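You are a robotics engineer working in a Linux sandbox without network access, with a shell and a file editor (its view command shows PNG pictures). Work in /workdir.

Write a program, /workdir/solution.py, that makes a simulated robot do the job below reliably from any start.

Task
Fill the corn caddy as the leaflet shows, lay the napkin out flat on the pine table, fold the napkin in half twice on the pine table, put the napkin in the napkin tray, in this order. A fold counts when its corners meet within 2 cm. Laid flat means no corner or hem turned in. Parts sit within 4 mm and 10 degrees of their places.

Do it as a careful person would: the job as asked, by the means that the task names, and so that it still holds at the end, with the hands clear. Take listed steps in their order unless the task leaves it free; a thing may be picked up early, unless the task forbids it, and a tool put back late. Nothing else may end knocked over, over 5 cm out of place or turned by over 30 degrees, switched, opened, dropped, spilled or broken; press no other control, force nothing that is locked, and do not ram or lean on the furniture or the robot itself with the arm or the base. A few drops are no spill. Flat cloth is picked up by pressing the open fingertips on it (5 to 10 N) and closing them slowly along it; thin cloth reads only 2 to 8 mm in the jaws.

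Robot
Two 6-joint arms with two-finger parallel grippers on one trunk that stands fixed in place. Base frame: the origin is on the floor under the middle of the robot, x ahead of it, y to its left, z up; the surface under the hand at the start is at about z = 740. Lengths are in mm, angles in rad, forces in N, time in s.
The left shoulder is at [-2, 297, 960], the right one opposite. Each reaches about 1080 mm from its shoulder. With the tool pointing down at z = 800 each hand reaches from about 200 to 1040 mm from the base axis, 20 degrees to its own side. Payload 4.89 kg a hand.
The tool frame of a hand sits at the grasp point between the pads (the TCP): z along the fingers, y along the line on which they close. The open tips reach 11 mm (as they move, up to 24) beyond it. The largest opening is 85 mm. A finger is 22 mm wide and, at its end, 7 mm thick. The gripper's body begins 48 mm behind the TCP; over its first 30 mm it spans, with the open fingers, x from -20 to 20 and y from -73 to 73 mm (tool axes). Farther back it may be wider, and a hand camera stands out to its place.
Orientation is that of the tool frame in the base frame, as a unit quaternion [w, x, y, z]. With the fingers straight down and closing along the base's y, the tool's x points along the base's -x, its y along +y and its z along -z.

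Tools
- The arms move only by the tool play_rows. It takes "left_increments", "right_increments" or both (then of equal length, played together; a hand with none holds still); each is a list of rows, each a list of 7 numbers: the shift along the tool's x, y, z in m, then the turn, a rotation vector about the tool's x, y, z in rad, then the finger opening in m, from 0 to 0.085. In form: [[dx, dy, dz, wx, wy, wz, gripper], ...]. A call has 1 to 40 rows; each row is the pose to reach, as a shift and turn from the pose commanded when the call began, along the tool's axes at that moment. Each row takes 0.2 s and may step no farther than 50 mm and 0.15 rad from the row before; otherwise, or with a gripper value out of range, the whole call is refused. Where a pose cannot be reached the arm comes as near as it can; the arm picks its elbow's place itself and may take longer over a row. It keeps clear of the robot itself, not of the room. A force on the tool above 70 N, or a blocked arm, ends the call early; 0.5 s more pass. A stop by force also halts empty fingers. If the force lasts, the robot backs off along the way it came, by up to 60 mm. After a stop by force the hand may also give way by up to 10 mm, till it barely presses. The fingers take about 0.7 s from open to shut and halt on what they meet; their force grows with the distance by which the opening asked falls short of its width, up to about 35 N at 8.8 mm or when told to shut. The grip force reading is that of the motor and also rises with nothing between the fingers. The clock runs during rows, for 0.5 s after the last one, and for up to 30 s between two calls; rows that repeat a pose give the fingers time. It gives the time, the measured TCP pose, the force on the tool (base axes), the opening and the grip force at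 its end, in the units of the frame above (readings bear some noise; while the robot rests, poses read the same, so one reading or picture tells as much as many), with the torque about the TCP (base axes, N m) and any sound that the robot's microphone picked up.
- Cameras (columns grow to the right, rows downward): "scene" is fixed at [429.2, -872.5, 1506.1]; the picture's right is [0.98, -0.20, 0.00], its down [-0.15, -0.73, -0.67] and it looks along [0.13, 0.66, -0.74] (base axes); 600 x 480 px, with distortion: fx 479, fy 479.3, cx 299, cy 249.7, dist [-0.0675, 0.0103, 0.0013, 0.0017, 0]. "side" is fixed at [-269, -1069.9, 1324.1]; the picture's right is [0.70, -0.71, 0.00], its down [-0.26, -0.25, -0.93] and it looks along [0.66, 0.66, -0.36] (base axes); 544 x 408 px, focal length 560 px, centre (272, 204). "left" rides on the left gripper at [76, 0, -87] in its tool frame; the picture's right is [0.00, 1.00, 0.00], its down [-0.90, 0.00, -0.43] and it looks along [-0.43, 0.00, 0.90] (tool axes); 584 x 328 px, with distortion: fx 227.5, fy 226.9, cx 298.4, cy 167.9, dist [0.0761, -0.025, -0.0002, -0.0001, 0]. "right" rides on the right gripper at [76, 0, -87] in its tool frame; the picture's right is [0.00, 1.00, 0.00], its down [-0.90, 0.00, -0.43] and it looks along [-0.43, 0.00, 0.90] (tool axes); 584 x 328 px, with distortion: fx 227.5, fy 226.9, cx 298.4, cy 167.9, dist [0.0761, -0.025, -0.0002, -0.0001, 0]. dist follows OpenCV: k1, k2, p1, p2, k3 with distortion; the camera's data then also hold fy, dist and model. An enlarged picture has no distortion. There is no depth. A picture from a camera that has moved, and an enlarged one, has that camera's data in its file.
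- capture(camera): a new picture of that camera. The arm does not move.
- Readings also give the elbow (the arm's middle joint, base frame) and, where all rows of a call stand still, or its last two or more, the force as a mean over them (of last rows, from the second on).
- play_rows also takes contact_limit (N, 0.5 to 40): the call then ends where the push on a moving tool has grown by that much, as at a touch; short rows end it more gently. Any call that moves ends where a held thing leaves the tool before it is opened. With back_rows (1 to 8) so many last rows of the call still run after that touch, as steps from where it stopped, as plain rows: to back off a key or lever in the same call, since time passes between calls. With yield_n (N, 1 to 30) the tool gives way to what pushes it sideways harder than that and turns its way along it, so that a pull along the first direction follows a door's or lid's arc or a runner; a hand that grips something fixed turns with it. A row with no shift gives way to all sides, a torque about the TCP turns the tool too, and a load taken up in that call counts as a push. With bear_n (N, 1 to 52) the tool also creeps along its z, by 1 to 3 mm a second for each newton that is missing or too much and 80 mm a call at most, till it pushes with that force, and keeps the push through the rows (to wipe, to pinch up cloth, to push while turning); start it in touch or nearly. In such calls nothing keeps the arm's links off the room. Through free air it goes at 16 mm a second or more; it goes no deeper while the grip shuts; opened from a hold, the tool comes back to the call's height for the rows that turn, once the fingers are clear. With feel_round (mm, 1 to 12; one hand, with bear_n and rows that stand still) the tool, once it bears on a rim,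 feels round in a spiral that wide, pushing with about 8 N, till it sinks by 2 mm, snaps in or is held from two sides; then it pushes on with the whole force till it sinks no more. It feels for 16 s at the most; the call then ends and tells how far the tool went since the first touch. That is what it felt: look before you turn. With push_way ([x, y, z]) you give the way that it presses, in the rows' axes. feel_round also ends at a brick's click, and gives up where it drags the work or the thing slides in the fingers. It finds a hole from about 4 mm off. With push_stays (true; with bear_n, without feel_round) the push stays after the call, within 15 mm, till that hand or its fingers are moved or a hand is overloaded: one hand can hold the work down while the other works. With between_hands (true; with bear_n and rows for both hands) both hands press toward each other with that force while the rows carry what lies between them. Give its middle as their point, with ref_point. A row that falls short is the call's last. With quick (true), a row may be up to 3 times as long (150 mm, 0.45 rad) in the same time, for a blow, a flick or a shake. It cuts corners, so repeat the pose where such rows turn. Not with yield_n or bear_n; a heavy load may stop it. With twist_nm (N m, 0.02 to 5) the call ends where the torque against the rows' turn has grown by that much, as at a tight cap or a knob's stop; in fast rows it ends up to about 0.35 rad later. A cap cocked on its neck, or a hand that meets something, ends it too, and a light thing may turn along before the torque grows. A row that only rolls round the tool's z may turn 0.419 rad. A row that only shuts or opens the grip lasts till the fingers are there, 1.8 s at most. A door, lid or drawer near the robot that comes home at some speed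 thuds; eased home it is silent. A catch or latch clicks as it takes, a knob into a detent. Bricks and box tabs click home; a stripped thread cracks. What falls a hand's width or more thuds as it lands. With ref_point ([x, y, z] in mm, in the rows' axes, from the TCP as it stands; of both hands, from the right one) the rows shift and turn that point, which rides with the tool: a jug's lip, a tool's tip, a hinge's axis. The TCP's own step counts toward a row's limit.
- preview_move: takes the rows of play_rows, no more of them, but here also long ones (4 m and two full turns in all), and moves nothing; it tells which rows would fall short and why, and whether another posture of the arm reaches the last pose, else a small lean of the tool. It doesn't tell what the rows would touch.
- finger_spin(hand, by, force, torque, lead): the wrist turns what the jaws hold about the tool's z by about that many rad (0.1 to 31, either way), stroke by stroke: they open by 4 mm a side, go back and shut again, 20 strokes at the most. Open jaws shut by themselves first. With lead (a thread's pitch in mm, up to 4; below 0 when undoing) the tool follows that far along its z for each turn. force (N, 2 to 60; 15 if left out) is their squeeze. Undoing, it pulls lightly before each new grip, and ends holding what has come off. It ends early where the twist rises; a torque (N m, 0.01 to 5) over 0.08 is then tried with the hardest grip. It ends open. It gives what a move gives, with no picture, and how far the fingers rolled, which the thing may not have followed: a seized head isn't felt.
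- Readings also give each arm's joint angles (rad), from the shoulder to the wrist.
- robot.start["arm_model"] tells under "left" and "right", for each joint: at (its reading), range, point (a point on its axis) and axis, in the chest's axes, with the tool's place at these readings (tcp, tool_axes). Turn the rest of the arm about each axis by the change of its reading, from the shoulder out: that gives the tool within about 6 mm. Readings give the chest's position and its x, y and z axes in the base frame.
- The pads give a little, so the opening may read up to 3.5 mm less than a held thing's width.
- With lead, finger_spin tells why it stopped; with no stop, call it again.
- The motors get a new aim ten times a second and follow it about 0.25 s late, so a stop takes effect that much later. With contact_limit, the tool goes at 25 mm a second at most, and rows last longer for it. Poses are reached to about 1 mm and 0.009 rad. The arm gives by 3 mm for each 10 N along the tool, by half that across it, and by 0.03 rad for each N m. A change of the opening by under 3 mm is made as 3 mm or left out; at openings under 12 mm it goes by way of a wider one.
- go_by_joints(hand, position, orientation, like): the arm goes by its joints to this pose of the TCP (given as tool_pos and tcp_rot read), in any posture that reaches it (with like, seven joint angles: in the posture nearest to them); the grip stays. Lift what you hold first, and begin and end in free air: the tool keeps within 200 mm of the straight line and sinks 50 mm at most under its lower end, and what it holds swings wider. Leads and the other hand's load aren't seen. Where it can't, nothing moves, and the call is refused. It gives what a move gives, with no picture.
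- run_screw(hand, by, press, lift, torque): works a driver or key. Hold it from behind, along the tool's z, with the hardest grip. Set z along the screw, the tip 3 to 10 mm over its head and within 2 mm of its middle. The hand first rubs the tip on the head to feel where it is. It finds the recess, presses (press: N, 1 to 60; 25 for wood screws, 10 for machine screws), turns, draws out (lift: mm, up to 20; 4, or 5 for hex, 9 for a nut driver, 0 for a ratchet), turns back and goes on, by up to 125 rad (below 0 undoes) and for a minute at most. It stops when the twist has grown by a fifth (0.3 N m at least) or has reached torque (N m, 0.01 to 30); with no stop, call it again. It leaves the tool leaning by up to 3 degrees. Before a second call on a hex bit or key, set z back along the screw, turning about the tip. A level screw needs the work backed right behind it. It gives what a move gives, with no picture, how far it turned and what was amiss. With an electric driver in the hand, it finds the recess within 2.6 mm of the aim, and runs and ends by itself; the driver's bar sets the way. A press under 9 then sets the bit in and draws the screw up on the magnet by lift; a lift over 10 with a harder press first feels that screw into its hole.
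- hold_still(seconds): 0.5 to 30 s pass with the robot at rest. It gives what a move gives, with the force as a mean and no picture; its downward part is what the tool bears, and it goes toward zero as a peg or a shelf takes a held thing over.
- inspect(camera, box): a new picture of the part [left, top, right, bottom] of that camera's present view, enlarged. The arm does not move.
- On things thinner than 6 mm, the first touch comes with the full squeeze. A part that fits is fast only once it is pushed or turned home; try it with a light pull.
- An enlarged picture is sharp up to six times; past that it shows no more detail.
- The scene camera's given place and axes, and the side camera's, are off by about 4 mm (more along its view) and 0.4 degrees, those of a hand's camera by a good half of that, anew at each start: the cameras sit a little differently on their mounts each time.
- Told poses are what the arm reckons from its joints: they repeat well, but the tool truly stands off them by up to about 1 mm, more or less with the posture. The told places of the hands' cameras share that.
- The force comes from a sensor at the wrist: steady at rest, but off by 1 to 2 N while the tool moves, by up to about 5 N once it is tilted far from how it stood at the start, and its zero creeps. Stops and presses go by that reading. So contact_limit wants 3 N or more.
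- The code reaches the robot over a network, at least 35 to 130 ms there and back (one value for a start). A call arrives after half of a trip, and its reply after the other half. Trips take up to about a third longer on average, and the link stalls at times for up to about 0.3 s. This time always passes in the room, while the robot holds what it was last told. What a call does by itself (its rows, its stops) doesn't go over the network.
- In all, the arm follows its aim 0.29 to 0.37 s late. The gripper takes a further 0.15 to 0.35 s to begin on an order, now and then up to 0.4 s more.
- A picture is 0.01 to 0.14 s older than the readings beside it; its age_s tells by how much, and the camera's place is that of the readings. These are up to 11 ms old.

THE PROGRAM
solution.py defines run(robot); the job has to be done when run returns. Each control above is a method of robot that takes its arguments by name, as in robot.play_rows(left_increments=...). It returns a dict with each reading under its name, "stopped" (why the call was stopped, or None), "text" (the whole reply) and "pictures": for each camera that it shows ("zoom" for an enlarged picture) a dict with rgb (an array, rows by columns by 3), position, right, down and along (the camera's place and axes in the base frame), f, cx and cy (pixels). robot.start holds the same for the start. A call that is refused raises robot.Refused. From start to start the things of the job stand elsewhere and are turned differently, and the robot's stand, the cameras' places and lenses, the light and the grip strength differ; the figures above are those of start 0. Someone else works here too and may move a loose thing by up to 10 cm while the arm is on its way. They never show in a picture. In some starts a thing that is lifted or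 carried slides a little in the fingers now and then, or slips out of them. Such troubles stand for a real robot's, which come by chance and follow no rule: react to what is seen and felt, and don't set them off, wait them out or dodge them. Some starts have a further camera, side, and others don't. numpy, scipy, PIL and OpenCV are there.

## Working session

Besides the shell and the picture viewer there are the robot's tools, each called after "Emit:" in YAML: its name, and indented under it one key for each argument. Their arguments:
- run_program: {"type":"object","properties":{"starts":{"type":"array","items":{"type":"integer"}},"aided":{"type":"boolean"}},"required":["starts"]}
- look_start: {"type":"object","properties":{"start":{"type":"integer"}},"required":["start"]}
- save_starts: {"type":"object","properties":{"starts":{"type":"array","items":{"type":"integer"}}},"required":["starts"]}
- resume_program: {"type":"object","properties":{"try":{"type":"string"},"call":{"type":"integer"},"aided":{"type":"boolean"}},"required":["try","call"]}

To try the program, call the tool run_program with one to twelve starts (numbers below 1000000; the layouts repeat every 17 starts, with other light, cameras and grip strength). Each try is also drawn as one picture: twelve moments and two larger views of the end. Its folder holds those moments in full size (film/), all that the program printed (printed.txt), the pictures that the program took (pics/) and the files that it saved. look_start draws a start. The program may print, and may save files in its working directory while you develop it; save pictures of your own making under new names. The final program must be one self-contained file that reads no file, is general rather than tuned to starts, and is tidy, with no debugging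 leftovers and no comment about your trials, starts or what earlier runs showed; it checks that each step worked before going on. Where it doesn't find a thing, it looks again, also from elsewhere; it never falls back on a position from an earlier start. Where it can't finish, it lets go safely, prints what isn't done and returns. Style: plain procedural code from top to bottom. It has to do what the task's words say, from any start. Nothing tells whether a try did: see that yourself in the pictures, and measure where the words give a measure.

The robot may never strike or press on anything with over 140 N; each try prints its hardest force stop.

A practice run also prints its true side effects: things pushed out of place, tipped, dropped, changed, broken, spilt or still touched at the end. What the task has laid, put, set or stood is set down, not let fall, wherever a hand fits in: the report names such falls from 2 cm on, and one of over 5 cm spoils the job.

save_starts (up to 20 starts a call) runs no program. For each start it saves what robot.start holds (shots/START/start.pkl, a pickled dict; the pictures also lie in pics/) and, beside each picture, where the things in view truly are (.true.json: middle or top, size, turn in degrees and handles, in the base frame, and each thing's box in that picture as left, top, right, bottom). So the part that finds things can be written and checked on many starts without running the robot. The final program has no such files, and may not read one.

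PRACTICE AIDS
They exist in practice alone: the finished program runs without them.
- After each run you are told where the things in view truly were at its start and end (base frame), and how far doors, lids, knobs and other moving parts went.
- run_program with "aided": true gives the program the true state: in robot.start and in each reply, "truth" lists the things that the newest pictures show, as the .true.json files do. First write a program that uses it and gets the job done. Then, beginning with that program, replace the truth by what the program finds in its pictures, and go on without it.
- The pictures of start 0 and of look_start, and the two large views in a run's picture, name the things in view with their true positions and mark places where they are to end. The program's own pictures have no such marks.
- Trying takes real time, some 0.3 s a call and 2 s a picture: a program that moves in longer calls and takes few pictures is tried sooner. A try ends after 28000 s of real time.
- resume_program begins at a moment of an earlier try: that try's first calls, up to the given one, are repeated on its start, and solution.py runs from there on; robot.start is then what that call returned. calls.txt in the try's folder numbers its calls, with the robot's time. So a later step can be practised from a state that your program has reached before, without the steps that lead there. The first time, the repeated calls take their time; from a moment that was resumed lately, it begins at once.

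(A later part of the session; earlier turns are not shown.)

```bash
cd /workdir && cat dev/p2.py && cat dev/devtools.py && cat dev/n1.py && cat build.sh
```

```text
def corners_of(box):
    """near left, near right, far right, far left"""
    near, far = box[np.argsort(box[:, 0])[:2]], box[np.argsort(box[:, 0])[2:]]
    return np.array([*near[np.argsort(-near[:, 1])], *far[np.argsort(far[:, 1])]])

def within(box, k, first, second):
    return box[k] + first * unit(box[(k + 1) % 4] - box[k]) + second * unit(box[k - 1] - box[k])

def slide_to_edge(box, side, left, right, overhang):
    a, b = box[side], box[side + 1]
    turn = wrap(90 - heading(a - b))
    spin = turned(UP, turn)[:2, :2]
    moved = (box - left) @ spin.T + left
    shift = np.array([state['edge'] + 4 - overhang - moved[side, 0], 0])
    if not come_down(left, right, 0, 1): return None
    _, facing, span = line_of(left, right)
    steps = np.linspace(0, 1, 6 + int(abs(turn) / 12))[1:]
    glide([{**{h: () for h in HANDS}, 'rows': 4}] +
          [abreast(left + f * shift - towards(facing + f * turn + 90) * span / 2, facing + f * turn, span, ON_TABLE + 1) for f in steps] +
          [{h: () for h in HANDS}], turn=0.148, bear_n=6)
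    return np.roll(moved + shift, -side, 0)

def take_by_faces(y, span, most, thick=0):
    def at(x, z, opening, lean, rows=1, asked=None):
        sin, cos = towards(90 - lean)
        short = TIP - reach_of_tips(opening)
        centre = np.array([state['edge'] + 4 + x + cos * opening / 2 + sin * short, y])
        return abreast(centre, 0, span, z + TIP + sin * opening / 2 - cos * short, opening if asked is None else asked, rows, lean)
    wide = 85 if most < 40 else 72
    low = 748 + thick - wide * np.sin(np.radians(most))
    hurry([{h: (at_height(pose(h)[0], 815),) for h in HANDS}, at(-29, 790, wide, 12, 2), at(-29, 765, wide, 12, 1)])
    glide([at(-29, 728 + thick, wide, 19, 2), at(-12, low, wide, most, 4), at(-4, low + 3, wide, most, 2)])
    peek('under'); log(rel())
    glide([at(-4, 746, wide, most, 5), at(-2, 747, wide, most, 1),
           at(0, 748, wide, most, 1, wide - 12), at(6, 751, 24, most, 5, 13), at(7, 752, 2, most, 2, 0), {h: () for h in HANDS}])
    peek('faces'); peek('facesR','right'); log(rel())
    return all(holding(h) for h in HANDS)

def fold_away(box):
    centre, _, span = hands_line()
    end, facing, _ = line_of(box[3], box[2])
    end = end - 23 * towards(facing)
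    def at(f, z, tilt, rows=1): return abreast(centre + f * (end - centre), f * facing, span + 2, z + TIP, None, rows, tilt)
    ok = carry([at(0.1, 790, 30, 2), at(0.43, 885, 10, 4), at(0.53, 885, 0, 2), at(0.72, 850, -15, 3), at(0.87, 803, -25, 3), at(1, 755, -30, 3)])
    peek('over'); log(rel())
    let_slide_out(towards(facing), 30)

def to_tray(way):
    centre, was, span = hands_line()
    tray, facing = state['tray']['p'][:2], heading(state['tray']['R'][:, 0])
    ahead = way * towards(facing)
    def over_tray(forward, z, lean, rows):
        return abreast(tray + forward * ahead, facing, span, z, None, rows, -way * lean)
    held = carry([abreast(centre + (25, 0), was, span, 815, rows=2, tilt=30), abreast(centre + (110, 0), was, span, 975, tilt=15),
                  over_tray(-160, 975, 15, 1), over_tray(-150, 938, 15, 3)])
    peek('thang')
    held = held and carry([over_tray(-100, 925, 20, 2), over_tray(-50, 888, 25, 2), over_tray(0, 838, 25, 2),
                            over_tray(45, 800, 20, 2), over_tray(68, ON_TABLE + 15, 20, 2)])
    peek('in')
    let_slide_out(ahead, 20, 30)
    cloth = look_at_napkin(tray, 50, TABLE + 13); log(rel())

def run(robot):
    scene(robot, 0)
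    lean = 32
    cloth = find_napkin(); sheet = top_layer(cloth, 0)
    points = hands_for(*midline(sheet))
    along = unit(points[0] - points[1])
    pinch(*points, 42, 12, (-4 * along, 4 * along))
    _, facing, span = hands_line()
    fold_over(90 * np.sign(facing), towards(-90), state['lane'] + (-42, -50), 220, span + SIDE - 32 - dist(*points), 17, 30)
    cloth = look_at_napkin(state['lane'] + (-30, 20), 110, TABLE + 4); log(rel())
    box = corners_of(box_of(cloth) + cloth['origin'])
    box = slide_to_edge(box, 0, within(box, 0, 18, 25), within(box, 1, 25, 18), 16); log((box - (353, -38)).round().tolist())
    if not take_by_faces(box[:2, 1].mean(), dist(*box[:2]) - 30, lean): return
    fold_away(box)
    cloth = look_at_napkin(box[2:].mean(0) - (88, 0), 50, TABLE + 7); log(rel())
    box = corners_of(box_of(cloth) + cloth['origin'])
    box = slide_to_edge(box, 1, within(box, 0, 20, 32), within(box, 2, 28, 20), 16); log((box - (353, -38)).round().tolist())
    if not take_by_faces(box[1, 1] + 15 + 67, 134, lean, 5): return
    to_tray(-1)


import json, os
STARTS={(600,0):0,(555,78):1,(560,-1):2,(560,20):3,(554,83):4,(547,122):5,(558,54):6,(553,91):7,(556,72):8,(640,119):9,(560,8):10,(560,4):11,(561,15):12,(560,-8):13,(643,106):14,(557,60):15,(620,-22):16}
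def startno(robot):
    p=robot.start['left_tool_pos']
    return STARTS[min(STARTS,key=lambda k:np.hypot(k[0]-p[0],k[1]-p[1]))]
def log(*a):
    open('log.txt','a').write('%.1f '%state['now']['clock']+' '.join(map(str,a))+'\n')
def info():
    return str([np.round(pose(h)[0]).astype(int).tolist() for h in HANDS]).replace(' ','')+' '+str([width(h) for h in HANDS])
def truth(name):
    return [t for t in state.get('truth') or [] if t['name']==name]
def gaps():
    n=truth('napkin')
    if not n: return None
    k=np.array(n[0]['own_corners'])
    return [round(float(dist(k[i],k[j]))) for i,j in ((0,1),(2,3),(1,2),(3,0),(0,2),(1,3))]
def layers():
    n=truth('napkin')
    if not n: return ''
    k=np.array(n[0]['own_corners']); g=gaps()
    if max(g)<70: return 'Q%d '%max(g)+str((k-np.r_[k[:,:2].mean(0),740]).round().astype(int).tolist()).replace(' ','')
    for pairs in (((0,1),(2,3)),((1,2),(3,0))):
        if max(dist(k[i],k[j]) for i,j in pairs)<70:
            return 'H '+str([(k[i]-k[j]).round().astype(int).tolist() for i,j in sorted(pairs,key=lambda p:-k[p[0],0])]).replace(' ','')
    return 'z '+str([int(p[2]-740) for p in k]).replace(' ','') if n[0]['lies_open']>.88 else ''
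def dev_view(rgb,seen,o,c):
    n=truth('napkin'); state['k']=state.get('k',0)+1; state['true_corners']=np.array(n[0]['own_corners']) if n else None
    np.savez_compressed('map%02d.npz'%state['k'],rgb=rgb,seen=seen,o=o,true=np.array(n[0]['own_corners']) if n else 0,open=n[0]['lies_open'] if n else 0)
    if not c: log('VIEW',state['k'],'none'); return
    fs=top_layer(c,0) if c['share']>.8 else None
    log('VIEW %d=%.2f'%(state['k'],c['share']),'(%.2f)'%n[0]['lies_open'] if n and c['share']>.88 else '','f%d/%d'%flaws(fs) if fs else '',layers(),'real',round(time.time()-state['t0']))
def dev_tray(t,low):
    q=[x for x in truth('napkin tray') if 'top' in x]
    log('tray',t['p'][:2].round(),'met %.2f'%t['met'],q and (t['p'][:2]-q[0]['top'][:2]).round(1),'lane',state['lane'].round(),'width',round(2*(state['lane'][1]-low)))
def dev_late():
    return time.time()-state['t0']>state.get('limit',1e9)
def begin(robot):
    state.update(robot=robot,now=robot.start,truth=robot.start.get('truth'),t0=time.time())
    state['opening']={h:(lambda w:0 if w<15 else min(w,85))(robot.start[h+'_width']) for h in HANDS}
    if all(h in robot.start['pictures'] for h in HANDS): state['lenses']={h:(robot.start['pictures'][h],pose(h)) for h in HANDS}
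    state['mount']={h:np.zeros(6) for h in HANDS}
def shot(tag):
    p=enlarge('left',[150,100,446,270]); cv2.imwrite('s%02d_%s.jpg'%(state['k'],tag),p['rgb'][...,::-1])
def scene_shot(tag):
    m=hands_line()[0]; u=project(state['robot'].start['pictures']['scene'],at_height(m,830))
    p=enlarge('scene',[u[0]-80,u[1]-64,u[0]+80,u[1]+64]); cv2.imwrite('c%02d_%s.jpg'%(state['k'],tag),p['rgb'][...,::-1])
def corner_shots(c,fs):
    import pickle; pic=capture('right'); out=[]
    for q in fs['corners']:
        u=project(pic,at_height(q,741)); u=np.clip(u,(56,32),(527,295)); out.append(enlarge('right',[u[0]-55,u[1]-31,u[0]+55,u[1]+31]))
    pickle.dump((out,fs['rim'],state['true_corners']),open('corners%02d.pkl'%state['k'],'wb'))
def peek(tag,hand='left'):
    state['n']=state.get('n',0)+1
    p=enlarge(hand,[170,95,426,250]); cv2.imwrite('p%02d_%s.jpg'%(state['n'],tag),p['rgb'][...,::-1]); n=truth('napkin'); log(tag,info(),n and str((np.array(n[0]['own_corners'])-np.r_[hands_line()[0],740]).round().astype(int).tolist()).replace(' ',''),round(time.time()-state['t0']))
def resumed():
    p=pose('right')[0]; state['lane']=p[:2]+(0,52)
    rgb,seen,o=top_map(state['robot'].start['pictures']['zoom'],state['lane']); c=cloth_map(rgb,seen); c['origin']=o
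    return c
def tray_view():
    t=state['tray'][0]
    hurry([{'right':(at_height(state['lane']+(0,-200),1000),down(90),85),'left':([t[0],t[1]+52,1050],down(-90),85)},{'left':()}])
    rgb,seen,o=top_map(enlarge('left',[105,0,490,216]),t,z=748.); c=cloth_map(rgb,seen); c and c.update(origin=o); dev_view(rgb,seen,o,c)
def counter(tag):
    for k in range(1000):
        try: os.mkdir('/tmp/%s_%d'%(tag,k)); return k
        except FileExistsError: pass
def scene(robot,no):
    import glob
    begin(robot); state['lenses']={h:(capture(h),pose(h)) for h in HANDS}
    t=json.load(open(glob.glob(f'/workdir/shots/{no}/pics/*scene*.true.json')[0])); t=t if isinstance(t,list) else t.get('things',t)
    get=lambda n,k:[x for x in t if x['name']==n and k in x][0]
    mk=lambda kind,x,extra=0:thing(kind,at_height(x['centre'],TABLE),turned(UP,x['yaw']+extra))
    state['edge']=get('pine table','top')['top'][0]-399
    state['tray']=mk('tray',get('napkin tray','centre')); state['tray']['R']=turned(UP,wrap(get('napkin tray','centre')['yaw'],90))
    state['caddy']=mk('caddy',get('corn caddy','centre')); state['board']=[mk('board',get('seasoning board','centre'))]
    low=max(b['p'][1]+np.abs(b['R'][1])@footprint(b) for b in (state['caddy'],*state['board'])); tray=state['tray']
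    state['lane']=np.array([state['edge']+234,(low+tray['p'][1]-np.abs(tray['R'][1])@footprint(tray))/2])
    log('scene',state['edge'],state['lane'],[(b['p'].round(),(np.abs(b['R'])@footprint(b)).round()) for b in (state['caddy'],*state['board'],tray)])
def rel():
    n=truth('napkin')
    return n and str((np.array(n[0]['own_corners'])-(state['edge']+4,round(state['lane'][1]),740)).round().astype(int).tolist()).replace(' ','')
def dev_keep(pic): pass
def run(robot):
    begin(robot); no=startno(robot)
    i=[0,2,3,6,7,8,10,11,12,13,14,16].index(no)
    state.update(seated=list(range(7)),loose=[],board=[],failed=[],limit=1750,bite=[48,50,52][i%3],lean=45,most=30)
    hurry([{'left':([380,560,1080],down(-20),85)}])
    any(find_caddy() and calibrate() for k in range(3)); survey()
    log('RESULT',put_napkin_away())
#!/bin/bash
# build.sh files... -> solution.py (dev build)
cd /workdir; cat "$@" | grep -v '^ *#real ' > solution.py; python3 -c "import ast;ast.parse(open('solution.py').read())" && date
```

```bash
cd /workdir && cat src/10_base.py src/50_cloth.py
```

```text
"""Fills the corn caddy, then spreads the napkin, folds it twice and lays it in its tray.

Lengths are in mm and angles in degrees, in the base frame.
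"""
import re
import time  #dev

import cv2
import numpy as np
from scipy import ndimage, optimize
from scipy.spatial.transform import Rotation

TABLE = 740.0                       # height of the table top
TIP = 24.0                          # shut fingertips reach this far beyond the TCP
HANDS = ('left', 'right')
ARM_AXIS = {'left': np.array([60.0, 420.0]), 'right': np.array([60.0, -420.0])}
UP = np.array([0.0, 0.0, 1.0])

state = {}                          # the robot, its newest readings and what has been found


# ---------------------------------------------------------------- geometry

def unit(v):
    return np.asarray(v, float) / (np.linalg.norm(v, axis=-1, keepdims=True) + 1e-12)


def dist(a, b):
    return np.linalg.norm(np.subtract(a, b), axis=-1)


def heading(v):
    return np.degrees(np.arctan2(v[1], v[0]))


def towards(angle):
    return np.array([np.cos(np.radians(angle)), np.sin(np.radians(angle))])


def left_of(u):
    return np.stack([-u[..., 1], u[..., 0]], -1)


def wrap(angle, period=360):
    return (angle + period / 2) % period - period / 2


def at_height(p, z):
    return np.array([p[0], p[1], z], float)


def turned(axis, angle):
    return Rotation.from_rotvec(unit(axis) * np.radians(angle)).as_matrix()


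def down(yaw, tilt=0):
    """The tool pointing down with its camera on the side opposite `yaw`; `tilt` swings the fingers towards `yaw`."""
    return turned(UP, yaw) @ np.diag([-1.0, 1.0, -1.0]) @ turned([0, 1, 0], -tilt)


# ---------------------------------------------------------------- moving

def act(name, **args):
    reply = getattr(state['robot'], name)(**args)
    if 'left_tool_pos' in reply:
        state['now'] = reply
    if 'truth' in reply: state['truth'] = reply['truth']  #dev
    if reply.get('stopped'): log('stopped', name, reply['stopped'][:90])  #dev
    return reply


def pose(hand):
    w, x, y, z = state['now'][hand + '_tcp_rot']
    return np.array(state['now'][hand + '_tool_pos'], float), Rotation.from_quat([x, y, z, w]).as_matrix()


def width(hand):
    return state['now'][hand + '_width']


def track_of(legs, step, turn):
    """Cuts legs into rows. A leg maps a hand to (place, axes, opening), None for unchanged; 'rows' is its least length."""
    hands = [h for h in HANDS if any(h in leg for leg in legs)]
    last = {h: (*pose(h), state['opening'][h]) for h in hands}
    track = []
    for leg in legs:
        goal, spin, rows = {}, {}, leg.get('rows', 1)
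        for h in hands:
            asked = (*leg.get(h, ()), None, None, None)
            goal[h] = [old if new is None else np.array(new, float) for old, new in zip(last[h], asked)]
            spin[h] = Rotation.from_matrix(last[h][1].T @ goal[h][1]).as_rotvec()
            rows = max(rows, int(np.ceil(max(dist(goal[h][0], last[h][0]) / step, np.linalg.norm(spin[h]) / turn))))
        for f in np.arange(1, rows + 1) / rows:
            track.append({h: (last[h][0] + (goal[h][0] - last[h][0]) * f,
                              last[h][1] @ Rotation.from_rotvec(spin[h] * f).as_matrix(),
                              last[h][2] + (goal[h][2] - last[h][2]) * f) for h in hands})
        last = goal
    return track


def increments(track):
    rows = {}
    for h in track[0]:
        p, R = pose(h)
        rows[h + '_increments'] = [[*(R.T @ (row[h][0] - p) / 1000).tolist(),
                                    *Rotation.from_matrix(R.T @ row[h][1]).as_rotvec().tolist(),
                                    float(np.clip(row[h][2], 0, 85)) / 1000] for row in track]
    return rows


def glide(legs, step=45, turn=0.135, carrying=False, **options):
    """Plays the legs and tells whether they ran to their end. Only a hand that is carrying stops for a lost hold."""
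    track = track_of(legs, step, turn)
    while track:
        far = any(dist(track[0][h][0], pose(h)[0]) > 1.08 * step or
                  Rotation.from_matrix(pose(h)[1].T @ track[0][h][1]).magnitude() > 1.08 * turn for h in track[0])
        if far:
            track = track_of([track[0]], step, turn) + track[1:]
        part = track[:40]
        stopped = act('play_rows', **increments(part), **options)['stopped']
        row = re.search(r'row (\d+)', stopped or '')
        done = min(int(row.group(1)), len(part)) if row else len(part)
        for h, (_, _, opening) in part[done - 1].items():
            state['opening'][h] = float(opening)
        if stopped and (carrying or 'left the tool' not in stopped):
            return False
        track = track[done - bool(stopped and done > 1):]
    return True


def playable(legs):
    reply = act('preview_move', **increments(track_of(legs, 4000, 7)))
    return not any(reply.get(hand + ' hand would fall short') for hand in HANDS)


def hurry(legs, **options):
    return glide(legs, step=100, turn=0.3, quick=True, **options)


# ---------------------------------------------------------------- pictures

def capture(camera):
    return act('capture', camera=camera)['pictures'][camera]


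def enlarge(camera, box):
    return act('inspect', camera=camera, box=[int(round(b)) for b in box])['pictures']['zoom']


def lens(pic):
    K = np.array([[pic['f'], 0, pic['cx']], [0, pic.get('fy', pic['f']), pic['cy']], [0, 0, 1.0]])
    return K, np.array(pic.get('dist', [0.0] * 5), float), np.array([pic['right'], pic['down'], pic['along']], float)


def project(pic, points):
    K, d, axes = lens(pic)
    c = (np.asarray(points, float) - pic['position']) @ axes.T
    z = np.maximum(c[..., 2], 1e-3)
    x, y = c[..., 0] / z, c[..., 1] / z
    r2 = np.minimum(x * x + y * y, 3.0)
    k = 1 + d[0] * r2 + d[1] * r2 * r2
    u = x * k + 2 * d[2] * x * y + d[3] * (r2 + 2 * x * x)
    v = y * k + d[2] * (r2 + 2 * y * y) + 2 * d[3] * x * y
    return np.stack([K[0, 0] * u + K[0, 2], K[1, 1] * v + K[1, 2]], -1)


def rays(pic, pixels):
    K, d, axes = lens(pic)
    n = cv2.undistortPoints(np.asarray(pixels, float).reshape(-1, 1, 2), K, d).reshape(-1, 2)
    v = np.c_[n, np.ones(len(n))] @ axes
    return v / np.linalg.norm(v, axis=1, keepdims=True)


def on_plane(pic, pixels, z):
    v = rays(pic, pixels)
    return pic['position'] + v * ((z - pic['position'][2]) / v[:, 2])[:, None]


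def top_map(pic, centre, half=300, z=TABLE + 2):
    """The picture redrawn from straight above at 1 mm a pixel, where it has data, and the place of its first pixel."""
    g = np.arange(-half, half, dtype=float)
    X, Y = np.meshgrid(centre[0] + g, centre[1] + g)
    px = project(pic, np.dstack([X, Y, np.full_like(X, z)])).astype(np.float32)
    h, w = pic['rgb'].shape[:2]
    seen = (px[..., 0] > 0) & (px[..., 0] < w - 1) & (px[..., 1] > 0) & (px[..., 1] < h - 1)
    return cv2.remap(pic['rgb'], px[..., 0], px[..., 1], cv2.INTER_LINEAR), seen, np.array(centre[:2], float) - half


def disc(r):
    return cv2.getStructuringElement(cv2.MORPH_ELLIPSE, (2 * r + 1, 2 * r + 1))


def smooth(img, sigma):
    return cv2.GaussianBlur(np.float32(img), (0, 0), sigma)


def grow(mask, r):
    return cv2.distanceTransform(np.uint8(~(mask > 0)), cv2.DIST_L2, 5) <= r


def local_mean(img, where, sigma):
    if not where.any():
        return np.zeros_like(img)
    return (smooth(img * where, sigma) + 1e-3 * img[where].mean()) / (smooth(where, sigma) + 1e-3)


def sample(img, points):
    p = np.round(points).astype(int)
    return img[np.clip(p[..., 1], 0, img.shape[0] - 1), np.clip(p[..., 0], 0, img.shape[1] - 1)]


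# ---------------------------------------------------------------- seeing the napkin

SIDE = 355.0                        # the napkin's side
CHECK = SIDE / 24                   # one square of its pattern


def cloth_map(rgb, seen):
    """Finds the red and white napkin in a top map: its mask, red squares, outline and the run of its weave."""
    L = np.log(smooth(rgb, 1.2) + 4)
    bg, rg = L[..., 2] - L[..., 1], L[..., 0] - L[..., 1]
    lit = seen & (L[..., 0] > np.percentile(L[..., 0][seen], 70) - 0.6)
    wood = lit & (bg < np.percentile(bg[lit], 45))
    tint = bg + 1.3 * rg
    tint -= np.median(tint[wood])
    red = seen & (tint > 0.6) & (cv2.morphologyEx(tint, cv2.MORPH_TOPHAT, np.ones((25, 25))) > 0.5)
    peaks = red & (tint == cv2.dilate(tint, disc(7)))
    labels = cv2.connectedComponents(np.uint8(grow(red, 17)))[1]
    votes = np.bincount(labels[peaks], minlength=2)
    if votes.max() < 8:
        return None
    red &= labels == votes.argmax()
    level = np.median(tint[peaks & red])
    bright = L[..., 0] > local_mean(L[..., 0], red, 15) - 0.5
    sure = seen & grow(red, 24) & bright & (tint > 0.24 * level)
    sure = cv2.morphologyEx(np.uint8(sure), cv2.MORPH_OPEN, disc(2)) > 0
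    inner = ndimage.binary_fill_holes(~grow(~grow(sure, 10), 11))
    bare = seen & ~grow(sure, 14) & (np.abs(tint) < 0.2) & bright
    hi, lo = local_mean(bg, sure & ~red, 14), local_mean(bg, bare, 14)
    pale = seen & grow(sure, 17) & bright & (bg > (hi + lo) / 2) & (bg > lo + 0.06)
    mask = ndimage.binary_fill_holes(pale | inner | (sure & (tint > 0.4 * level)))
    n, labels, stats, _ = cv2.connectedComponentsWithStats(cv2.morphologyEx(np.uint8(mask), cv2.MORPH_OPEN, disc(3)))
    if n < 2:
        return None
    mask = np.uint8(labels == 1 + stats[1:, 4].argmax())
    inside = ~grow(mask == 0, 2)
    shade = np.exp(-rg)
    gy, gx = np.gradient(smooth((shade - local_mean(shade, inside, 15)) * inside, 3.5))
    saddle = (np.gradient(gx, axis=1) - np.gradient(gy, axis=0) + 2j * np.gradient(gx, axis=0)) * ~grow(mask == 0, 7)
    return {'mask': mask, 'red': (tint > 0.62 * level) & (mask > 0), 'outline': outline_of(mask),
            'weave': saddle * saddle / (np.abs(saddle) + 1e-9), 'share': mask.sum() / SIDE ** 2,
            'middle': np.array(ndimage.center_of_mass(mask))[::-1], 'cut': (grow(mask, 3) & ~seen).any()}


def outline_of(mask):
    """The outline at even steps of 2 mm, with the inside on its left."""
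    P = max(cv2.findContours(mask, cv2.RETR_EXTERNAL, cv2.CHAIN_APPROX_NONE)[0], key=len)[:, 0].astype(float)
    if cv2.contourArea(P.astype(np.float32), True) < 0:
        P = P[::-1]
    P = ndimage.gaussian_filter1d(np.vstack([P, P[:1]]), 1.0, axis=0, mode='wrap')
    along = np.r_[0, np.cumsum(dist(P[1:], P[:-1]))]
    at = np.arange(0, along[-1], 2.0)
    return np.c_[np.interp(at, along, P[:, 0]), np.interp(at, along, P[:, 1])]


def hems(cloth):
    """Straight stretches of the outline that run with the weave, best first: (score, one end, other end, fit)."""
    P = cloth['outline']
    along = np.roll(P, -6, 0) - np.roll(P, 6, 0)
    along /= np.linalg.norm(along, axis=1, keepdims=True) + 1e-9
    band = P[:, None] + np.arange(8, 24, 3)[None, :, None] * left_of(along)[:, None]
    weave = ndimage.gaussian_filter1d(sample(cloth['weave'], band).sum(1), 6, mode='wrap')
    skew = np.degrees(np.abs(np.angle(weave * np.exp(-4j * np.arctan2(along[:, 1], along[:, 0]))))) / 4
    good = np.clip((17 - skew) / 8, -1, 1)
    ends = {int(dist(P, v).argmin()) for v in cv2.approxPolyDP(P.astype(np.float32)[:, None], 3, True)[:, 0]}
    found = []
    for i in ends:
        for j in ends:
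            length, run = dist(P[i], P[j]), np.arange(i, j + (j < i) * len(P) + 1) % len(P)
            if length < 120 or 2 * len(run) > min(1.13 * length, SIDE + 25):
                continue
            if (along[run[6:-6]] @ unit(P[j] - P[i])).min() > 0.72:
                fit = good[run[5:-5]].mean()
                found.append((2 * len(run) * fit, P[i], P[j], fit))
    return sorted(found, key=lambda hem: -hem[0])


def tips(cloth):
    """The pointed places of the outline and how pointed they are."""
    round_ = disc(35).astype(np.float32)
    sharp = 1 - sample(cv2.filter2D(np.float32(cloth['mask']), -1, round_ / round_.sum()), cloth['outline'])
    peak = (sharp == ndimage.maximum_filter1d(sharp, 27, mode='wrap')) & (sharp > 0.55)
    return cloth['outline'][peak], sharp[peak]


def red_grid(cloth):
    """The red squares that hang together as one grid: their columns and rows, and their middles."""
    core = cv2.erode(np.uint8(cloth['red']), np.ones((3, 3)))
    _, _, stats, middles = cv2.connectedComponentsWithStats(core, connectivity=4)
    middles = middles[1:][(stats[1:, 4] > 12) & (stats[1:, 4] < 400)]
    if len(middles) < 9:
        return np.zeros((1, 2), int), np.zeros((1, 2))
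    u = towards(np.degrees(np.angle(cloth['weave'].sum())) / 4) * 2 * CHECK
    first = int(dist(middles, middles.mean(0)).argmin())
    found, used, todo = {(0, 0): middles[first]}, {first}, [((0, 0), np.array([u, left_of(u)]))]
    for key, steps in todo:
        for axis, sign in ((0, 1), (0, -1), (1, 1), (1, -1)):
            beside = (key[0] + sign * (axis == 0), key[1] + sign * (axis == 1))
            off = dist(middles, found[key] + sign * steps[axis])
            k = int(off.argmin())
            if beside not in found and k not in used and off[k] <= 9:
                new = steps.copy()
                new[axis] = (steps[axis] + sign * (middles[k] - found[key])) / 2
                found[beside] = middles[k]
                used.add(k)
                todo.append((beside, new))
    keys = np.array(list(found))
    return keys - keys.min(0), np.array(list(found.values()))


def on_cloth(known, seen, wanted):
    """Where the cloth's own points `wanted` lie, going by the nearby points `known` that are `seen`."""
    places = []
    for point in np.reshape(wanted, (-1, 2)):
        r = dist(known, point)
        weight = np.exp((r.min() - r) / 22)[:, None]
        places.append(np.linalg.lstsq(np.c_[np.ones(len(r)), known - point] * weight, seen * weight, rcond=None)[0][0])
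    return np.array(places)


def top_layer(cloth, folds, across=(0, 1)):
    """The uppermost layer of a napkin folded so many times, going by its squares; None if they don't all show.

    Gives its rim side by side, anticlockwise from the side that faces `across`, and how far the whole napkin
    stands out beyond each point of it (below 0 where cloth is missing).
    """
    keys, seen = red_grid(cloth)
    count = keys.max(0) + 1
    if sorted(count) != [[12, 12], [6, 12], [6, 6]][folds] or len(keys) < 0.9 * count.prod():
        return None
    depth = cv2.distanceTransform(cloth['mask'], cv2.DIST_L2, 5) - cv2.distanceTransform(1 - cloth['mask'], cv2.DIST_L2, 5)
    first = [0.5 if np.median(sample(depth, seen[keys[:, k] == 0])) < np.median(sample(depth, seen[keys[:, k] == count[k] - 1]))
             else 1.5 for k in (0, 1)]
    known, size = (2 * keys + first) * CHECK, 2 * count * CHECK
    whole = ((known > CHECK) & (known < size - CHECK)).all(1)
    s = np.linspace(0, 1, 25)
    edge = np.vstack([np.c_[s, 0 * s], np.c_[0 * s + 1, s], np.c_[s[::-1], 0 * s + 1], np.c_[0 * s, s[::-1]]])
    rim = on_cloth(known[whole], seen[whole], edge * size).reshape(4, -1, 2)
    rim = np.roll(rim, -np.argmax(rim[:, 12] @ across), 0)
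    drawn = cv2.fillPoly(np.ones_like(cloth['mask']), [np.int32(np.round(rim.reshape(-1, 2)))], 0)
    return {'rim': rim + cloth['origin'], 'excess': sample(depth, rim),
            'beyond': sample(cv2.distanceTransform(drawn, cv2.DIST_L2, 5), cloth['outline']).max()}


def box_of(cloth):
    """The corners of the four straight sides that fit the outline."""
    P = cloth['outline']
    box = cv2.boxPoints(cv2.minAreaRect(P.astype(np.float32))).astype(float)
    normals, offsets = [], []
    for a, b in zip(box, np.roll(box, -1, 0)):
        along, off = (P - a) @ unit(b - a), np.abs((P - a) @ left_of(unit(b - a)))
        side = P[(along > 15) & (along < dist(a, b) - 15) & (off < 35)]
        line = cv2.fitLine(np.float32(side if len(side) > 8 else [a, b]), cv2.DIST_HUBER, 0, 0.01, 0.01).ravel()
        normals.append(left_of(line[:2]))
        offsets.append(left_of(line[:2]) @ line[2:])
    return np.array([np.linalg.lstsq(np.array([normals[k - 1], normals[k]]), [offsets[k - 1], offsets[k]], rcond=None)[0]
                     for k in range(4)])
```

```bash
cd /workdir && cat src/35_survey.py && cat dev/sum.sh dev/maps.py dev/off.py dev/fake.py dev/caddytools.py; cat runs/040*/log.txt
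```

```text
# ---------------------------------------------------------------- surveying the table

CRUISE = 892.0                      # TCP height at which the hand and its load clear everything on the table
MOST_YAW = 135                      # the right wrist's safe range either way


def yaw_of(R):
    return wrap(heading(R[:, 1]) - 90)


def route(p, R, opening=None):
    """The right hand's way to above `p` at cruising height, with the wrist turning through the middle of its range."""
    p0, R0 = pose('right')
    legs = [{'right': (at_height(p0, CRUISE),)}] if p0[2] < CRUISE - 8 else []
    if abs(yaw_of(R) - yaw_of(R0)) > 60 or dist(p, p0) > 250:
        between = (p0 + p) / 2
        out = between[:2] - ARM_AXIS['right']
        legs.append({'right': (at_height(ARM_AXIS['right'] + unit(out) * max(dist(out, 0), 310), max(between[2], CRUISE)),
                               down((yaw_of(R) + yaw_of(R0)) / 2))})
    return legs + [{'right': (at_height(p, max(p[2], CRUISE - 8)), R, opening)}, {'right': ()}]


def reachable(p, R):
    out = dist((p - 242 * R[:, 2])[:2], ARM_AXIS['right'])
    return abs(yaw_of(R)) <= MOST_YAW and 215 < out < 860 and (out > 370 or playable(route(p, R) + [{'right': (p,)}]))


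def aim_at(target, yaw, back, height, tilt=0):
    """Holds the right hand's camera `height` above the table and `back` from the target, looking along `yaw`."""
    R = down(yaw, tilt)
    hurry(route(at_height(target[:2] - back * towards(yaw), TABLE + height) - R @ (76, 0, -87), R, 85))


def find_caddy():
    """Looks for the caddy from above, first where it was last seen."""
    last = [state['caddy']['p'][:2]] if 'caddy' in state else []
    for spot in last + [pose('right')[0][:2], (450, -380), (500, -100), (500, -650), (750, -380)]:
        aim_at(np.maximum(spot, (400, -700)), 0, 70, 400)
        pic = photo()
        caddy = find_base('caddy', [pic], pic['position'], 350)
        if caddy:
            state['caddy'] = caddy
            return True
    return False


def calibrate():
    """Finds the error of the right camera's mount from four views of the caddy."""
    caddy, pics = state['caddy'], []
    for yaw, back, height, tilt in ((100, 260, 330, 20), (100, 70, 270, 0), (0, 60, 270, 0), (-100, 70, 270, 0)):
        aim_at(caddy['p'], yaw, back, height, tilt)
        pics.append(photo(surround([caddy], 22)))
    caddy, error = find_base('caddy', pics, caddy['p'], 150) or caddy, state['mount']['right']
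    stiffness = 1 / np.array([20, 20, 0.1, 0.001, 0.001, 0.1, 3, 3, 4, 0.008, 0.008, 0.008]) ** 2
    for reach in (10, 6, 3, 2, 1.5):
        found = [edges_near(caddy, mount(pic, error), reach, []) for pic in pics]
        if not all(found):
            return False
        slopes = [np.c_[lever(f, middle(caddy), np.eye(3)), -lever(f, pic['position'], pic['tool'][1])] for f, pic in zip(found, pics)]
        x = match_edges(found, slopes, stiffness, np.r_[0, 0, TABLE - caddy['p'][2], 0, 0, 0, -error], reach)[0]
        caddy, error = nudged(caddy, x, middle(caddy), np.eye(3)), error + x[6:]
    views = [fit(caddy, [mount(pic, error)], FLAT, (2,)) for pic in pics]
    log('calib', error[:3].round(1), np.degrees(error[3:]).round(2), np.round([(v['met'], dist(v['p'], caddy['p'])) for v in views], 2).ravel())  #dev
    if any(view['met'] < 0.45 or dist(view['p'], caddy['p']) > 1 for view in views):
        return False
    state['mount']['right'], state['caddy'] = error, thing('caddy', at_height(caddy['p'], TABLE), turned(UP, heading(caddy['R'][:, 0])))
    return True


def seat_of(k):
    return thing(SEATS[k][0], placed(state['caddy'], SEATS[k][1]), np.eye(3))


def known_things(but=None):
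    loose = [item for item in state['loose'] if item is not but]
    return [state['caddy'], *state['board'], *[seat_of(k) for k in state['seated']], *loose]


def table_edge(pics):
    """The x of the table's edge next to the robot: the first long step to darker on the way from the caddy."""
    steps = []
    for pic in pics:
        rgb, seen, origin = top_map(pic, state['caddy']['p'], 300, TABLE - 1)
        light = smooth(np.log(rgb.mean(2) + 6), 2)
        usable = ~grow(~seen | (light < np.percentile(light[seen], 80) - 1.3), 8)
        steps.append(np.where(usable, np.gradient(light, axis=1), 0)[np.r_[:170, 430:600], :290])
    step = np.percentile(np.vstack(steps), 85, axis=0)
    peaks = np.flatnonzero((step == ndimage.maximum_filter1d(step, 15)) & (step >= min(0.022, step.max())))
    return origin[0] + peaks[-1]


def covered_cells(pics, known):
    """The cells of the table where no picture shows bare pine or a known thing."""
    X, Y = np.meshgrid(np.arange(240), np.arange(350))
    cells = np.dstack([CORNER + (np.dstack([X, Y]) + 0.5) * CELL, np.full(X.shape, TABLE + 2)])
    covered = cells[..., 0] > state['edge'] + 15
    for pic in pics:
        other = pic['shades'][..., SHADES.index('wood')] < 0.4
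        for item in known:
            other &= ~silhouette(pic, item)
        seen = (unit(cells - pic['position']) @ pic['along'] > 0.58) & in_view(pic, cells.reshape(-1, 3)).reshape(X.shape)
        covered &= cv2.morphologyEx(np.uint8(sample(other, project(pic, cells)) | ~seen), cv2.MORPH_CLOSE, disc(2)) > 0
    return cv2.morphologyEx(np.uint8(covered), cv2.MORPH_OPEN, disc(2))


def survey(shift=(0, 0)):
    """Looks the caddy and the table behind it over from three sides and notes what is where."""
    centre = state['caddy']['p'] + (165 + shift[0], shift[1] - 10, 0)
    field = centre + np.array([(x, y, 20) for x in (-195, 195) for y in (-200, 200)])
    wide, close = [], []
    for yaw, back, tilt in ((-90, 300, 18), (0, 170, 6), (90, 300, 18)):
        aim_at(centre, yaw, back, 470, tilt)
        wide.append(photo())
        close.append(photo(field))
    read_survey(wide, close, centre)


def read_survey(wide, close, centre):
    caddy = find_base('caddy', wide + close, state['caddy']['p'], 200) or state['caddy']
    board = find_base('board', wide + close, centre, 250)
    state.update(caddy=caddy, board=[board] if board else [], loose=[])
    state['edge'] = state.get('edge') or table_edge(wide)
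    state['barred'] = cv2.morphologyEx(covered_cells(wide, known_things()), cv2.MORPH_OPEN, disc(9)) > 0
    state['barred'][:, int((state['edge'] + DEPTH) / CELL):] = True
    for item in known_things():
        account_for(item, close)
    open_seats = [k for k in range(len(SEATS)) if k not in state['seated']]
    for k in sorted(open_seats, key=lambda k: ['cup', 'lid', 'lavender', 'chili', 'holder', 'salt'].index(SEATS[k][0])):
        item = find_part(SEATS[k][0], close, centre, 340, known_things(), [seat_of(j) for j in open_seats if SEATS[j][0] == SEATS[k][0]])
        item = dev_check(SEATS[k][0], item)  #dev
        if item:
            state['loose'].append(item)
            account_for(item, close)
    state['covered'] = covered_cells(wide, known_things())


def relief(centre, but=None, half=330):
    """The heights of everything round `centre` at 1 mm a pixel, as they are and widened by 2, 4 and 7 mm, and their origin."""
    origin = np.round(centre[:2]) - half
    places = origin + np.dstack(np.meshgrid(np.arange(2 * half), np.arange(2 * half)))
    top = np.float32(TABLE + np.maximum(8 * cell_at(state['covered'], places),
                                        np.minimum(2 * (places[..., 0] - state['edge'] - DEPTH), 280)))
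    for item in known_things(but):
        points = placed(item, SHAPES[item['kind']]['skin'][:, :3])
        px = np.round(points[:, :2] - origin).astype(int)
        there = ((px >= 0) & (px < 2 * half)).all(1)
        np.maximum.at(top, (px[there, 1], px[there, 0]), points[there, 2] + 0.5)
    top = cv2.morphologyEx(top, cv2.MORPH_CLOSE, disc(5))
    return [top, *[cv2.dilate(top, disc(r)) for r in (2, 4, 7)]], origin


def hand_points(opening):
    """Points on the hand's surface, dense on its fingertips."""
    points = []
    for k, (low, high) in enumerate(hand_boxes(opening)):
        counts = ((high - low) / (4 if k in (0, 1, 4, 5) else 12)).astype(int) + 2
        grid = np.stack(np.meshgrid(*[np.linspace(a, b, n) for a, b, n in zip(low, high, counts)]), -1).reshape(-1, 3)
        points.append(grid[(grid[:, 2] == high[2]) | (grid[:, 0] == low[0]) | (grid[:, 0] == high[0])])
    return np.vstack(points)


def crowding(ground, p, R, opening):
    """How badly the hand at this pose is hemmed in: 0 with room to spare, over 10 where it would touch."""
    maps, origin = ground
    key = ('hand', round(opening))
    if key not in state:
        state[key] = hand_points(opening)
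    points = state[key] @ R.T + p
    depths = [(sample(heights, points[:, :2] - origin) + 0.7 - points[:, 2]).max() for heights in maps]
    return sum(weight * (np.clip(depth, 0, 2) / 2 + np.clip(depth, 0, 40) / 80) for weight, depth in zip((20, 6, 2, 0.7), depths))
#!/bin/bash
for d in $(ls -d runs/$1_start* | sort -t t -k3 -n); do echo -n "${d##*_start}: "; grep -E "VIEW|DRAG|SMOOTH|FOLD|TRAY|LOST|PASS|SHORT|FETCH|misfit|gap|RESULT|stopped" $d/log.txt | grep -v "force on the tool changed" | sed -E 's/^[0-9.]+ //; s/VIEW //; s/ +real [0-9]+//; s/stopped play_rows stopped in row [0-9]+//; s/the held thing.*/slip/; s/PASS.*True, False.*/PW/; s/PASS.*True.$/PH/; s/PASS.*/P/; s/LOST.*/LOST/; s/FETCH.*/FETCH/; s/\.( |\])/\1/g; s/ +/ /g; s/\[ /[/' | cut -c1-75 | tr '\n' '|'; tail -1 $d/log.txt | cut -d' ' -f1 | tr '\n' ' '; grep -o 'real [0-9]*' $d/log.txt | tail -1; done
import numpy as np,cv2,sys,glob
sys.path.insert(0,'/workdir/dev')
from mont import mont
# maps.py RUN cols W start:first[:last] ...
run=sys.argv[1]; cols=int(sys.argv[2]); W=int(sys.argv[3]); ims=[]
for a in sys.argv[4:]:
    s,*r=a.split(':'); r=[int(x) for x in r] or [1]
    for k in range(r[0],(r[1] if len(r)>1 else r[0]+cols-1)+1):
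        try: d=np.load(f'runs/{run}_start{s}/map{k:02d}.npz')
        except Exception: ims.append(np.zeros((500,540,3),np.uint8)); continue
        im=np.ascontiguousarray(d['rgb'][50:550,30:570,::-1])
        im=np.uint8(np.clip(im*(200/np.percentile(im,95)),0,255))
        if np.ndim(d['true']):
            for i,q in enumerate(d['true']): cv2.circle(im,tuple((q[:2]-d['o']-(30,50)).astype(int)),6,[(255,0,0),(0,200,0),(0,0,0),(255,255,0)][i],-1)
        cv2.putText(im,f'{s}:{k} {float(d["open"]):.2f}',(5,490),0,1,(255,255,255),2); ims.append(im)
mont(ims,cols,'v/m.png',W)
import glob,sys,numpy as np,cv2
for f in ('src/10_base.py','src/50_cloth.py','src/60_napkin.py'): exec(open('/workdir/'+f).read())
def log(*a): pass
def load(f):
    d=np.load(f); c=cloth_map(d['rgb'],d['seen'])
    if c: c['origin']=d['o']; c['true']=d['true']; c['rgb']=d['rgb']; c['open']=d['open']
    return c
# dry run: a fake robot that follows rows exactly, with saved maps fed as views
import sys,pickle,numpy as np
exec(open('/workdir/solution.py').read())
import os; os.makedirs('/tmp/fake',exist_ok=True); os.chdir('/tmp/fake'); open('log.txt','w')
class Robot:
    Refused=RuntimeError
    def __init__(s):
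        s.start=pickle.load(open('/workdir/shots/8/start.pkl','rb')); s.now={k:v for k,v in s.start.items() if k!='pictures'}
    def play_rows(s,**a):
        n=dict(s.now)
        for h in HANDS:
            rows=a.get(h+'_increments')
            if rows:
                assert 1<=len(rows)<=40; r=np.array(rows); lim=3 if a.get('quick') else 1
                d=np.diff(np.vstack([np.zeros(7),r]),axis=0); assert np.isfinite(r).all() and dist(d[:,:3],0).max()<=.05*lim,d
                p,R=pose(h); n[h+'_tool_pos']=p+R@r[-1,:3]*1000; q=Rotation.from_matrix(R@Rotation.from_rotvec(r[-1,3:6]).as_matrix()).as_quat(); n[h+'_tcp_rot']=[q[3],*q[:3]]; n[h+'_width']=max(r[-1,6]*1000,2.5)
                n['clock']=s.now['clock']+.2*len(rows)+.5
        n['stopped']=None; s.now=n; return n
rb=Robot(); begin(rb); peek=lambda *a: log(a[0],info())
exec(open('/workdir/dev/off.py').read().split('def log')[1].split('\n',1)[1])
maps=[load('/workdir/runs/026_start%s.npz'%n) for n in sys.argv[1].split()]
def look_at_napkin(at,back=128,z=0):
    look_down(HANDS[int(at[1] < state['lane'][1] + 150)],at,back); c=maps.pop(0); log('view',c['share']); return c
def find_tray(): state['lane'][1]=-80; return True
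state.update(edge=349,caddy=thing('caddy',(450,-400,740),turned(UP,90)),board=[],tray=thing('tray',(535,238,740),turned(UP,23)),bite=50,lean=45,most=30)
try: print(put_napkin_away())
finally: print(open('log.txt').read())
import pickle
KIND={'salt shaker':'salt','chili shaker':'chili','lavender shaker':'lavender','butter cup':'cup','butter cup lid':'lid','corn holder':'holder','corn caddy':'caddy','seasoning board':'board'}
def dev_keep(pic):
    state.setdefault('kept',[]).append({**{k:v for k,v in pic.items()},'truth':state.get('truth'),'mount':state['mount'].copy(),'clock':state['now']['clock']})
def dev_found(kind,found): pass
def true_of(item):
    c=[t for t in state.get('truth') or [] if KIND.get(t['name'])==item['kind']]
    return min(c,key=lambda t:dist(t['centre'],middle(item))) if c else None
def dev_error(item):
    t=true_of(item)
    return '' if not t else 'ERR %s tilt %.0f/%d'%((middle(item)-t['centre']).round(1),np.degrees(np.arccos(min(1,item['R'][2,2]))),t['tilt'])
def dev_check(kind,item):
    t=item and true_of(item)
    if not item or (t and dist(t['centre'],middle(item))>5): log('DETECT',kind,item and (middle(item).round(),round(item['met'],2),round(item['like'],2)),t and t['centre'])
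    return item
def dev_save():
    keep=[{k:(cv2.imencode('.png',v)[1] if k=='rgb' else v) for k,v in p.items()} for p in state.get('kept',[])]
    pickle.dump(keep,open('kept.pkl','wb'))
132.8 scene 349.0 [583.         -37.56920857] [(array([ 457., -394.,  740.]), array([ 86., 111.,   0.])), (array([ 643., -370.,  740.]), array([ 73., 115.,   0.])), (array([516., 309., 740.]), array([129., 129.,   0.]))]
134.2 VIEW 1=0.98 (0.99) f2/2 z [1,6,1,1] real 7
144.4 pinch 42 12 [[386,-39,765],[705,-31,765]] [2.0, 2.0]
147.8 hang [[380,133,935],[702,134,932]] [2.0, 2.0] [[176,10,5],[-174,0,7],[-178,1,11],[171,8,5]] 94
155.8 VIEW 2=0.50   H [[-5,0,0],[3,3,0]] real 159
155.8 [[366,112,4],[11,113,1],[8,110,1],[361,112,4]]
161.2 [[-16.0, 113.0], [-16.0, -64.0], [338.0, -61.0], [338.0, 113.0]]
165.2 under [[378,60,738],[378,-86,738]] [85.3, 85.3] [[303,89,4],[-53,87,-3],[-55,84,-3],[298,88,4]] 219
165.2 [[341,114,4],[-15,112,-3],[-17,109,-3],[336,113,4]]
169.1 faces [[348,60,773],[348,-87,774]] [2.0, 2.0] [[332,91,4],[-12,81,31],[-13,77,34],[327,90,4]] 249
169.1 facesR [[348,60,773],[348,-87,774]] [2.0, 2.0] [[332,91,4],[-12,81,31],[-13,77,34],[327,90,4]] 251
169.1 [[340,115,4],[-4,105,31],[-5,101,34],[335,114,4]]
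173.6 over [[680,62,777],[679,-87,775]] [2.0, 2.0] [[36,86,4],[12,81,36],[13,77,37],[31,85,4]] 301
173.6 [[350,112,4],[326,107,36],[327,103,37],[345,111,4]]
179.2 VIEW 3=0.25   Q12 [[5,2,3],[-6,1,7],[0,-4,7],[0,2,3]] real 328
179.2 [[350,112,3],[339,111,7],[345,106,7],[345,112,3]]
186.7 [[-16.0, 134.0], [-16.0, -43.0], [158.0, -42.0], [163.0, 135.0]]
190.9 under [[378,68,743],[379,-66,743]] [85.3, 84.8] [[125,-80,3],[123,-70,7],[119,-77,7],[123,-75,3]] 417
190.9 [[163,-41,3],[161,-31,7],[157,-38,7],[161,-36,3]]
194.8 faces [[348,69,773],[348,-65,773]] [2.4, 2.8] [[157,-75,3],[154,-65,7],[150,-72,7],[155,-71,3]] 453
194.8 facesR [[348,69,773],[348,-65,773]] [2.4, 2.8] [[157,-75,3],[154,-65,7],[150,-72,7],[155,-71,3]] 455
194.8 [[165,-35,3],[162,-25,7],[158,-32,7],[163,-31,3]]
199.4 thang [[665,361,937],[651,228,936]] [2.4, 2.8] [[-3,-71,10],[5,-58,13],[7,-65,16],[-4,-66,9]] 534
202.3 in [[448,384,782],[433,250,784]] [2.4, 2.8] [[142,-98,9],[145,-82,12],[137,-92,13],[141,-93,9]] 591
207.6 VIEW 4=0.27   Q16 [[1,-6,9],[4,8,12],[-4,0,13],[0,-2,9]] real 635
207.6 [[238,256,9],[241,271,12],[233,262,13],[237,261,9]]
```

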